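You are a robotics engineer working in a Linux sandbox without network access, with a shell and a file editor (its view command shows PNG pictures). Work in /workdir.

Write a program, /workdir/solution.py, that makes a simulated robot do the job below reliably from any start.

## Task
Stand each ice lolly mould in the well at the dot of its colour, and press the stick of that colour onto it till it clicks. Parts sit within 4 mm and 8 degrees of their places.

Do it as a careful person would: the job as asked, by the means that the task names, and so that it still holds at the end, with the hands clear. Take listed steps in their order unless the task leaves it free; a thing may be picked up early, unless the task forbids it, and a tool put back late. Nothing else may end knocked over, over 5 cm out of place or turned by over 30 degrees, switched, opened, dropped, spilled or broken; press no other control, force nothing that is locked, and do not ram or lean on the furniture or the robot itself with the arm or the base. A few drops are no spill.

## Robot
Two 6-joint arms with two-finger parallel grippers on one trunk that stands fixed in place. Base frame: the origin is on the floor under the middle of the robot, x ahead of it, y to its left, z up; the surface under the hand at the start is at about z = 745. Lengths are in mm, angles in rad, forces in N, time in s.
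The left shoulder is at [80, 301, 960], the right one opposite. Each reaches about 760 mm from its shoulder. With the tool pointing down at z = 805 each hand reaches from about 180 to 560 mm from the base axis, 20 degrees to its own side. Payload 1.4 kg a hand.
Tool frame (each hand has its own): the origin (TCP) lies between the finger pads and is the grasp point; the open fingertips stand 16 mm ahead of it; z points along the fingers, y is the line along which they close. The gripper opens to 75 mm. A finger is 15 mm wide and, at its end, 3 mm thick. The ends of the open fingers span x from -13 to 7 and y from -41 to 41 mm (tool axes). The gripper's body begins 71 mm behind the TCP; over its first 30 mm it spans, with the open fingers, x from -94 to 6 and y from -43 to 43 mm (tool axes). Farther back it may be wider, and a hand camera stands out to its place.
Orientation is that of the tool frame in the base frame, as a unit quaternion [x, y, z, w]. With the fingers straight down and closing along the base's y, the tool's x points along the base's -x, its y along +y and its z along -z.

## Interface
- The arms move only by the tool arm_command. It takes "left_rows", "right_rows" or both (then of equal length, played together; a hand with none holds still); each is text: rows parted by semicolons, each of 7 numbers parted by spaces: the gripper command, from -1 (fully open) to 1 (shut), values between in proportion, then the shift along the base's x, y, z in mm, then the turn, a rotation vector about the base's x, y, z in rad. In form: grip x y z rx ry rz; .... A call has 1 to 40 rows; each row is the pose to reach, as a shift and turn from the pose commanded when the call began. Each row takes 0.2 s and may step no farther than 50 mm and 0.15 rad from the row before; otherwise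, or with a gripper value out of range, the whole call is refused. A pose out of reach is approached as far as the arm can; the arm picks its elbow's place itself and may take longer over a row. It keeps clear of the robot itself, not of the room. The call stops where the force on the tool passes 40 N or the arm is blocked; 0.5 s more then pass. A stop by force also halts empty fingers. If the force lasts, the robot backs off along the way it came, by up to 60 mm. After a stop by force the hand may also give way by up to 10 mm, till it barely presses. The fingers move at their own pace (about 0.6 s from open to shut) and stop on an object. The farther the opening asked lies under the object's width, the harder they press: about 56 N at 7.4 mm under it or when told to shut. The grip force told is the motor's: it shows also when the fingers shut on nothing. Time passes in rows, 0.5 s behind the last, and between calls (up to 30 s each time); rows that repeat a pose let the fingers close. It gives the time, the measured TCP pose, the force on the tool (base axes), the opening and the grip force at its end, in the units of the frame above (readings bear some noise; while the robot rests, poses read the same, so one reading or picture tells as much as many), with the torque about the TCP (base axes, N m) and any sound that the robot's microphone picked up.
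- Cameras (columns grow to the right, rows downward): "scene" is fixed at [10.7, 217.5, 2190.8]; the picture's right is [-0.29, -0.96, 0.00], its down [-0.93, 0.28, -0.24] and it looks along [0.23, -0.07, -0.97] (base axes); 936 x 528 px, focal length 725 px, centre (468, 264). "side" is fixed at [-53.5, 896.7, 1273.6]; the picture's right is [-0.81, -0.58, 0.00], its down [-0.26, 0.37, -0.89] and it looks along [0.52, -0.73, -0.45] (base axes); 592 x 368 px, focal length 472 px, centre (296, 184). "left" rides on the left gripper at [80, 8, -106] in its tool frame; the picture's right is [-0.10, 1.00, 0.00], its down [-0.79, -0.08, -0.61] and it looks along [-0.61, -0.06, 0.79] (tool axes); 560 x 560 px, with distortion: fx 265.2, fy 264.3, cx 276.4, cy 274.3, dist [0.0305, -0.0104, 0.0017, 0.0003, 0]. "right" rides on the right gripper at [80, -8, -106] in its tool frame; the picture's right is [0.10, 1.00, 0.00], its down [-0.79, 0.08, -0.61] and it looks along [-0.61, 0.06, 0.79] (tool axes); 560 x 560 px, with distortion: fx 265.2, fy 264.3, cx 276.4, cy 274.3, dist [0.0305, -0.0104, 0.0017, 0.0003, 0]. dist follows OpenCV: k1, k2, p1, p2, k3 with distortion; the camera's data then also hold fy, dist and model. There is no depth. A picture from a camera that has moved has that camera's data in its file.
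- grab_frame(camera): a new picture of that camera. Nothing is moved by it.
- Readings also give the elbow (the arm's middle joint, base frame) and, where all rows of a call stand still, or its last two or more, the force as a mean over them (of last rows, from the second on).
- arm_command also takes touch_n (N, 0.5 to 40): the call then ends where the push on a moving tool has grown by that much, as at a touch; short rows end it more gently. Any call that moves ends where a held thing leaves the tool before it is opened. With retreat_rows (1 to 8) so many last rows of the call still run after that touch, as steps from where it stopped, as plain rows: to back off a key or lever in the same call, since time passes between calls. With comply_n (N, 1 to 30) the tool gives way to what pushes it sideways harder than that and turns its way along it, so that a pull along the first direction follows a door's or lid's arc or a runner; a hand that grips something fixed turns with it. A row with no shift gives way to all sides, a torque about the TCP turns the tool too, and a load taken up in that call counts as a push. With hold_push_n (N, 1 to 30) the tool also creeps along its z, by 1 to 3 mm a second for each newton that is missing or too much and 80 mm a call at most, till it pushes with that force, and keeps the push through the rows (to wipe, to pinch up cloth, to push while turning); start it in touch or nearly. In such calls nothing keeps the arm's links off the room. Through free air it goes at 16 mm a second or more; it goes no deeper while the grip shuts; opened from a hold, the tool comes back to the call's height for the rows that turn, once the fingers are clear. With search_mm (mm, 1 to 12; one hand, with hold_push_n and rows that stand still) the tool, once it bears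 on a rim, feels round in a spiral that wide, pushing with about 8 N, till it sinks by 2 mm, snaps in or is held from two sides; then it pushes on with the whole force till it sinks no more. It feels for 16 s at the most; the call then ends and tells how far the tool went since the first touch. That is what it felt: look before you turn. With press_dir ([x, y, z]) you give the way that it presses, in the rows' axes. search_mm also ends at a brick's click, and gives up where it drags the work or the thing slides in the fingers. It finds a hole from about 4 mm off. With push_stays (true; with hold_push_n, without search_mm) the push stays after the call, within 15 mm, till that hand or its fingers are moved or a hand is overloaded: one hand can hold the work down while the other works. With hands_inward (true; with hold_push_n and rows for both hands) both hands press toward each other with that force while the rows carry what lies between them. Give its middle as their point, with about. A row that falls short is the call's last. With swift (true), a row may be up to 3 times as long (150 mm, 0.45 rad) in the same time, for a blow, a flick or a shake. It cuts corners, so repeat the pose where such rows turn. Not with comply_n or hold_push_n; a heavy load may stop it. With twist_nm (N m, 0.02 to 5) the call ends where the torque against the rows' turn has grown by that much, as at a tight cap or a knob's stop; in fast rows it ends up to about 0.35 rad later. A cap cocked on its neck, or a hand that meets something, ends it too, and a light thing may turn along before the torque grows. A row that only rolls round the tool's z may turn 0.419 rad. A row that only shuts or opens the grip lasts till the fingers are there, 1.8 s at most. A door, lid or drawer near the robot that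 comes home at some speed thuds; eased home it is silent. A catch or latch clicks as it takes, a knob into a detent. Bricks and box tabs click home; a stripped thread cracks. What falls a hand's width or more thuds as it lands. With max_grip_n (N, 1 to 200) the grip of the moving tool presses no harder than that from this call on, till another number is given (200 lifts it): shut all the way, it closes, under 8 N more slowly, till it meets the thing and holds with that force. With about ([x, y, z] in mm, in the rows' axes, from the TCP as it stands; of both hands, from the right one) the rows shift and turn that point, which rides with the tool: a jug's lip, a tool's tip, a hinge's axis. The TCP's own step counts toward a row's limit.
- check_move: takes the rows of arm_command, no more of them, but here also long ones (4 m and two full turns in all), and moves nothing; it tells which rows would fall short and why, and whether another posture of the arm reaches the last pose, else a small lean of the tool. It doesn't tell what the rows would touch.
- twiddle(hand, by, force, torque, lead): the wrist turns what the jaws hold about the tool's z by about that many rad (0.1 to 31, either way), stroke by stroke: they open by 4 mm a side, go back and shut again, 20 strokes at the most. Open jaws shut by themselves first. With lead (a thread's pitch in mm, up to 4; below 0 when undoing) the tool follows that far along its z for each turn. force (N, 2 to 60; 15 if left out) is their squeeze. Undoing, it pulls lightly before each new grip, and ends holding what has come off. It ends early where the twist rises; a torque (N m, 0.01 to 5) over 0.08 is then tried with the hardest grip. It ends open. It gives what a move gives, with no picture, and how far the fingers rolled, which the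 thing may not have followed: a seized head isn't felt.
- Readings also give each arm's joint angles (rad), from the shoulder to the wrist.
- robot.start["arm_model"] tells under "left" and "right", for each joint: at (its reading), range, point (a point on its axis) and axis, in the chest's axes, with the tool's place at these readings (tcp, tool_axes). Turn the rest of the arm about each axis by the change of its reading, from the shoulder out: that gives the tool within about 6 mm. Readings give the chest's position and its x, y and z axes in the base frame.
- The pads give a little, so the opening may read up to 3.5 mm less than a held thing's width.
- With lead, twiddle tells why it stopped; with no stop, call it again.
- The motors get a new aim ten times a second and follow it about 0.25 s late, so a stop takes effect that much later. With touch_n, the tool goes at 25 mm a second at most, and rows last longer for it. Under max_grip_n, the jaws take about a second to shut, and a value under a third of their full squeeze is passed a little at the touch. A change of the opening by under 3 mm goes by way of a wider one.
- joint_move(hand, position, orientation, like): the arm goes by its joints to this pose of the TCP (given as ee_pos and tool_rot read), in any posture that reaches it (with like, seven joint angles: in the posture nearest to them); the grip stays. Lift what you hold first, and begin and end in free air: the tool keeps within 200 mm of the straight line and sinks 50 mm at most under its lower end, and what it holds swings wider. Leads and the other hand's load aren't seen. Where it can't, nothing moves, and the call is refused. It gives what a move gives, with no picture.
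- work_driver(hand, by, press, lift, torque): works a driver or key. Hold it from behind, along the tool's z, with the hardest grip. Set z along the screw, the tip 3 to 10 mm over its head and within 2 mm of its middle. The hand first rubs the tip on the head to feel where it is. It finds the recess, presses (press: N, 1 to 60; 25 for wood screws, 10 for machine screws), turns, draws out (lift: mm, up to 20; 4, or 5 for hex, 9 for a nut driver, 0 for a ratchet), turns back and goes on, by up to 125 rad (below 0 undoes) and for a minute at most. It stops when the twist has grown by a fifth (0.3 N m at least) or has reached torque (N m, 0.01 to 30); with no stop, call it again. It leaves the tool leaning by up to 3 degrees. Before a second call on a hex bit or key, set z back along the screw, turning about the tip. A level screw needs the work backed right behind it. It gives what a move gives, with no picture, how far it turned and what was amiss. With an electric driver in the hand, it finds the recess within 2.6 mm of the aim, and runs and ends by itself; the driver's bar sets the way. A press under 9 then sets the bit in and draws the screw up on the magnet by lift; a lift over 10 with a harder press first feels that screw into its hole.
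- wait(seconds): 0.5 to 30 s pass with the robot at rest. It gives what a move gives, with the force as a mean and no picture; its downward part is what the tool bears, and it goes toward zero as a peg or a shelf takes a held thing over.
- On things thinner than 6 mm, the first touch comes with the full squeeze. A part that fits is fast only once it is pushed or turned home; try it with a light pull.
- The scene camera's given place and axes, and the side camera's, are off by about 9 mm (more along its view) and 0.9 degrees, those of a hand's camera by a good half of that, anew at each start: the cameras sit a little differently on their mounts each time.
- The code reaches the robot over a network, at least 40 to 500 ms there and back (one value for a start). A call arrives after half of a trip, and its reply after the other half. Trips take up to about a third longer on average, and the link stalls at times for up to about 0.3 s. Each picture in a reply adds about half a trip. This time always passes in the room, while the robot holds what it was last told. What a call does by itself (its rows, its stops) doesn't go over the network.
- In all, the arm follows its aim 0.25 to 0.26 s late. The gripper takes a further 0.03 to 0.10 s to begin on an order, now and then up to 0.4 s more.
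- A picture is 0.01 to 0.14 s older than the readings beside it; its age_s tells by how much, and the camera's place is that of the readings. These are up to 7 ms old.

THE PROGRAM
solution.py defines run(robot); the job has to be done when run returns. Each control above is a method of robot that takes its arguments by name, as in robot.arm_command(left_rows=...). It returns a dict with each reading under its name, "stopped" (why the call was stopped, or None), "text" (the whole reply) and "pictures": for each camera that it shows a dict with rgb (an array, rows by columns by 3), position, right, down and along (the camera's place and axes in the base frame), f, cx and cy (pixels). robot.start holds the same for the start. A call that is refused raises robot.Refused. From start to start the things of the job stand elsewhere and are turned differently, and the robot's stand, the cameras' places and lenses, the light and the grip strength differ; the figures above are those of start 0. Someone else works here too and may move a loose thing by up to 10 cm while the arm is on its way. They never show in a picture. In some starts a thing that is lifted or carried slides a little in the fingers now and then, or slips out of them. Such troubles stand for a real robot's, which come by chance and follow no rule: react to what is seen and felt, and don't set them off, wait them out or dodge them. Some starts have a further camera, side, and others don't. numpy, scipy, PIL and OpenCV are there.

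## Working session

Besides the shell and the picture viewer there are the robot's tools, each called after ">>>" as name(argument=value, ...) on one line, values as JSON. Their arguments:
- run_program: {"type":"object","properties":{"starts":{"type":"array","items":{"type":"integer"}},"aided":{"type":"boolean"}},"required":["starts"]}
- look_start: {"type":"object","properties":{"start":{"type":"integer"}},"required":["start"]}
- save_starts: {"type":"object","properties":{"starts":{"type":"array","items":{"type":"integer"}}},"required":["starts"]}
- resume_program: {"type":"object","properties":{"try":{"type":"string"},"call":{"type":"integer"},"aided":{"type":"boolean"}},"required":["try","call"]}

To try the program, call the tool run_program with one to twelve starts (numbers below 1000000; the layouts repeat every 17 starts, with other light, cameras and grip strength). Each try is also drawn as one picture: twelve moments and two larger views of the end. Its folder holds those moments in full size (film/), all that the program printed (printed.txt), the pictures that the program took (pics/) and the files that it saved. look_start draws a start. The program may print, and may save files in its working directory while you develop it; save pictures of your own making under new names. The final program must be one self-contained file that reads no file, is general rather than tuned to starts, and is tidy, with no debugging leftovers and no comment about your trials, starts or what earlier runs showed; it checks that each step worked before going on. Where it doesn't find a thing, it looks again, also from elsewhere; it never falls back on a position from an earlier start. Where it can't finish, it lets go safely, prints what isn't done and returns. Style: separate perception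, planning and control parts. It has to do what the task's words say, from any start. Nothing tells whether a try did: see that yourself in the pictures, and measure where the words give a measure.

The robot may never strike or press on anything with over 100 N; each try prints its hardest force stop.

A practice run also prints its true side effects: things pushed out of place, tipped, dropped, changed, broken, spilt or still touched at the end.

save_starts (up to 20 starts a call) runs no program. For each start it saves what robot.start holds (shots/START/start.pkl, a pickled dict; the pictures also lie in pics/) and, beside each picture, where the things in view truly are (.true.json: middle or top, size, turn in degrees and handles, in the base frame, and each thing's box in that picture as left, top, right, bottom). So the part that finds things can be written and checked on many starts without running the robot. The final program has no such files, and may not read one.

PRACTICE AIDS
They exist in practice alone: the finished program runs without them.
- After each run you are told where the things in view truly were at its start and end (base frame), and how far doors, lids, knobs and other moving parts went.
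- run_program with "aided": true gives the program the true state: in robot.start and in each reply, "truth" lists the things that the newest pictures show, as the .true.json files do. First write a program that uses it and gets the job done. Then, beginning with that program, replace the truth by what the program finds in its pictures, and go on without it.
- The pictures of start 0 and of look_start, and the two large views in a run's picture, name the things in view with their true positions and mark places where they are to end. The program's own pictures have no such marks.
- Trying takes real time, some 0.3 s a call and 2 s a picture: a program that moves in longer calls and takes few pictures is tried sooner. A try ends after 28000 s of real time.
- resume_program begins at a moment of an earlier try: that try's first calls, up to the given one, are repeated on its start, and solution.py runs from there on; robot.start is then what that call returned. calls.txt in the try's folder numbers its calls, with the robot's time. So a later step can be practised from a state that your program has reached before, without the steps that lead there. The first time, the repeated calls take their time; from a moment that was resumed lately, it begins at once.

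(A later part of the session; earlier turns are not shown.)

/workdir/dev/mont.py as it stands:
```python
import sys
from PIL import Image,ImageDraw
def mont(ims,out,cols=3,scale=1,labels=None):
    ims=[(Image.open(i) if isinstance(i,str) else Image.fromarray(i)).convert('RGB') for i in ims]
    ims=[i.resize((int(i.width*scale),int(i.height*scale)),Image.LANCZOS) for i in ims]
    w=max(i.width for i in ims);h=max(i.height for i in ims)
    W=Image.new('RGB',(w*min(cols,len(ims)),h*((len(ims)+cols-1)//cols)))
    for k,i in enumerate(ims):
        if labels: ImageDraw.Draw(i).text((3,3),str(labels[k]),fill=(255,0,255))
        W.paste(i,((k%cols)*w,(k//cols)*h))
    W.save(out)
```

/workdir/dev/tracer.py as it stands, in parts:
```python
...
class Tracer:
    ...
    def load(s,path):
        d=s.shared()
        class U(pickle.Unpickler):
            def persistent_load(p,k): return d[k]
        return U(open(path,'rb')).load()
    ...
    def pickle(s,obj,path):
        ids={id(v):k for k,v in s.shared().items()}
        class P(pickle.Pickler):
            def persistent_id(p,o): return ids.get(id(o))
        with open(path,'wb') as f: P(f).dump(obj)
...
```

View /workdir/v/a.png

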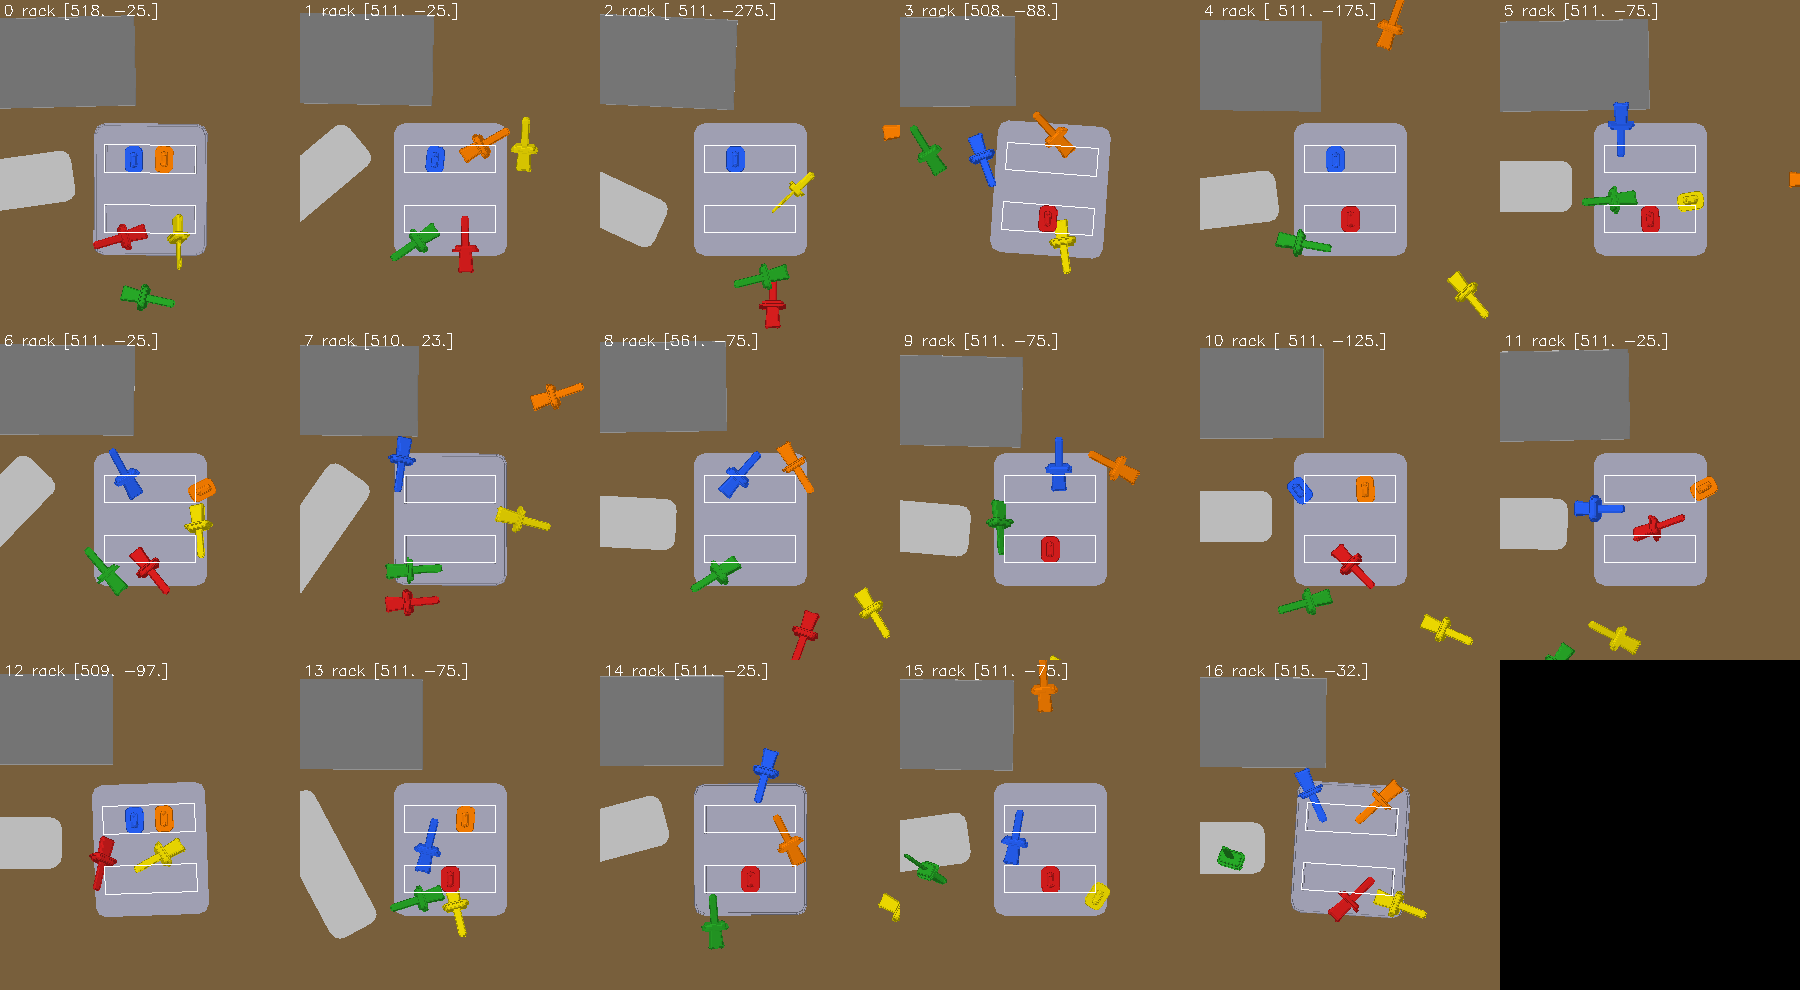

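```bash
cd /workdir; ls runs/006_start21 runs/006_start21/pics | head -40; python3 - <<'E'
import pickle
L=pickle.load(open('/workdir/runs/006_start21/log.pkl','rb'))
print(type(L),len(L))
for x in L[:3]:
    print(type(x), x.keys() if isinstance(x,dict) else [type(y) for y in x])
E
grep -l 006_ dev/*.py
```

```text
runs/006_start21:
calls.txt
film
film.png
log.pkl
pics
printed.txt
solution.py

runs/006_start21/pics:
000_left.json
000_left.png
000_right.json
000_right.png
000_scene.json
000_scene.png
000_side.json
000_side.png
006_left.json
006_left.png
007_side.json
007_side.png
009_left.json
009_left.png
010_side.json
010_side.png
014_left.json
014_left.png
015_side.json
015_side.png
017_left.json
017_left.png
018_side.json
018_side.png
021_left.json
021_left.png
022_right.json
022_right.png
023_side.json
023_side.png
<class 'tuple'> 2
<class 'list'> [<class 'dict'>, <class 'dict'>, <class 'dict'>, <class 'dict'>, <class 'dict'>, <class 'dict'>, <class 'dict'>, <class 'dict'>, <class 'dict'>, <class 'dict'>, <class 'dict'>, <class 'dict'>, <class 'dict'>, <class 'dict'>, <class 'dict'>]
<class 'list'> [<class 'dict'>, <class 'dict'>, <class 'dict'>, <class 'dict'>, <class 'dict'>, <class 'dict'>, <class 'dict'>, <class 'dict'>, <class 'dict'>, <class 'dict'>, <class 'dict'>, <class 'dict'>, <class 'dict'>, <class 'dict'>, <class 'dict'>, <class 'dict'>, <class 'dict'>, <class 'dict'>, <class 'dict'>, <class 'dict'>, <class 'dict'>, <class 'dict'>, <class 'dict'>, <class 'dict'>, <class 'dict'>, <class 'dict'>, <class 'dict'>, <class 'dict'>, <class 'dict'>, <class 'dict'>, <class 'dict'>, <class 'dict'>, <class 'dict'>, <class 'dict'>, <class 'dict'>, <class 'dict'>, <class 'dict'>, <class 'dict'>, <class 'dict'>, <class 'dict'>, <class 'dict'>, <class 'dict'>, <class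 'dict'>, <class 'dict'>, <class 'dict'>, <class 'dict'>, <class 'dict'>, <class 'dict'>, <class 'dict'>, <class 'dict'>, <class 'dict'>, <class 'dict'>, <class 'dict'>, <class 'dict'>, <class 'dict'>, <class 'dict'>, <class 'dict'>, <class 'dict'>, <class 'dict'>, <class 'dict'>, <class 'dict'>, <class 'dict'>, <class 'dict'>, <class 'dict'>, <class 'dict'>, <class 'dict'>, <class 'dict'>, <class 'dict'>, <class 'dict'>, <class 'dict'>, <class 'dict'>, <class 'dict'>, <class 'dict'>, <class 'dict'>, <class 'dict'>, <class 'dict'>, <class 'dict'>, <class 'dict'>, <class 'dict'>, <class 'dict'>, <class 'dict'>, <class 'dict'>, <class 'dict'>, <class 'dict'>, <class 'dict'>]
dev/t2.py
dev/t5.py
```

```bash
cd /workdir; ls runs/006_start21/pics | grep -E "left|right" | grep png | tr '\n' ' '; python3 - <<'E'
import sys,glob
sys.path.insert(0,'/workdir/dev')
from mont import mont
f=sorted(glob.glob('/workdir/runs/006_start21/pics/*_left.png'))[-6:]+sorted(glob.glob('/workdir/runs/006_start21/pics/*_right.png'))[-6:]
mont(f,'/workdir/v/a.png',4,.75,[x[-13:] for x in f])
E
```

```text
000_left.png 000_right.png 006_left.png 009_left.png 014_left.png 017_left.png 021_left.png 022_right.png 036_left.png 037_right.png 
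```

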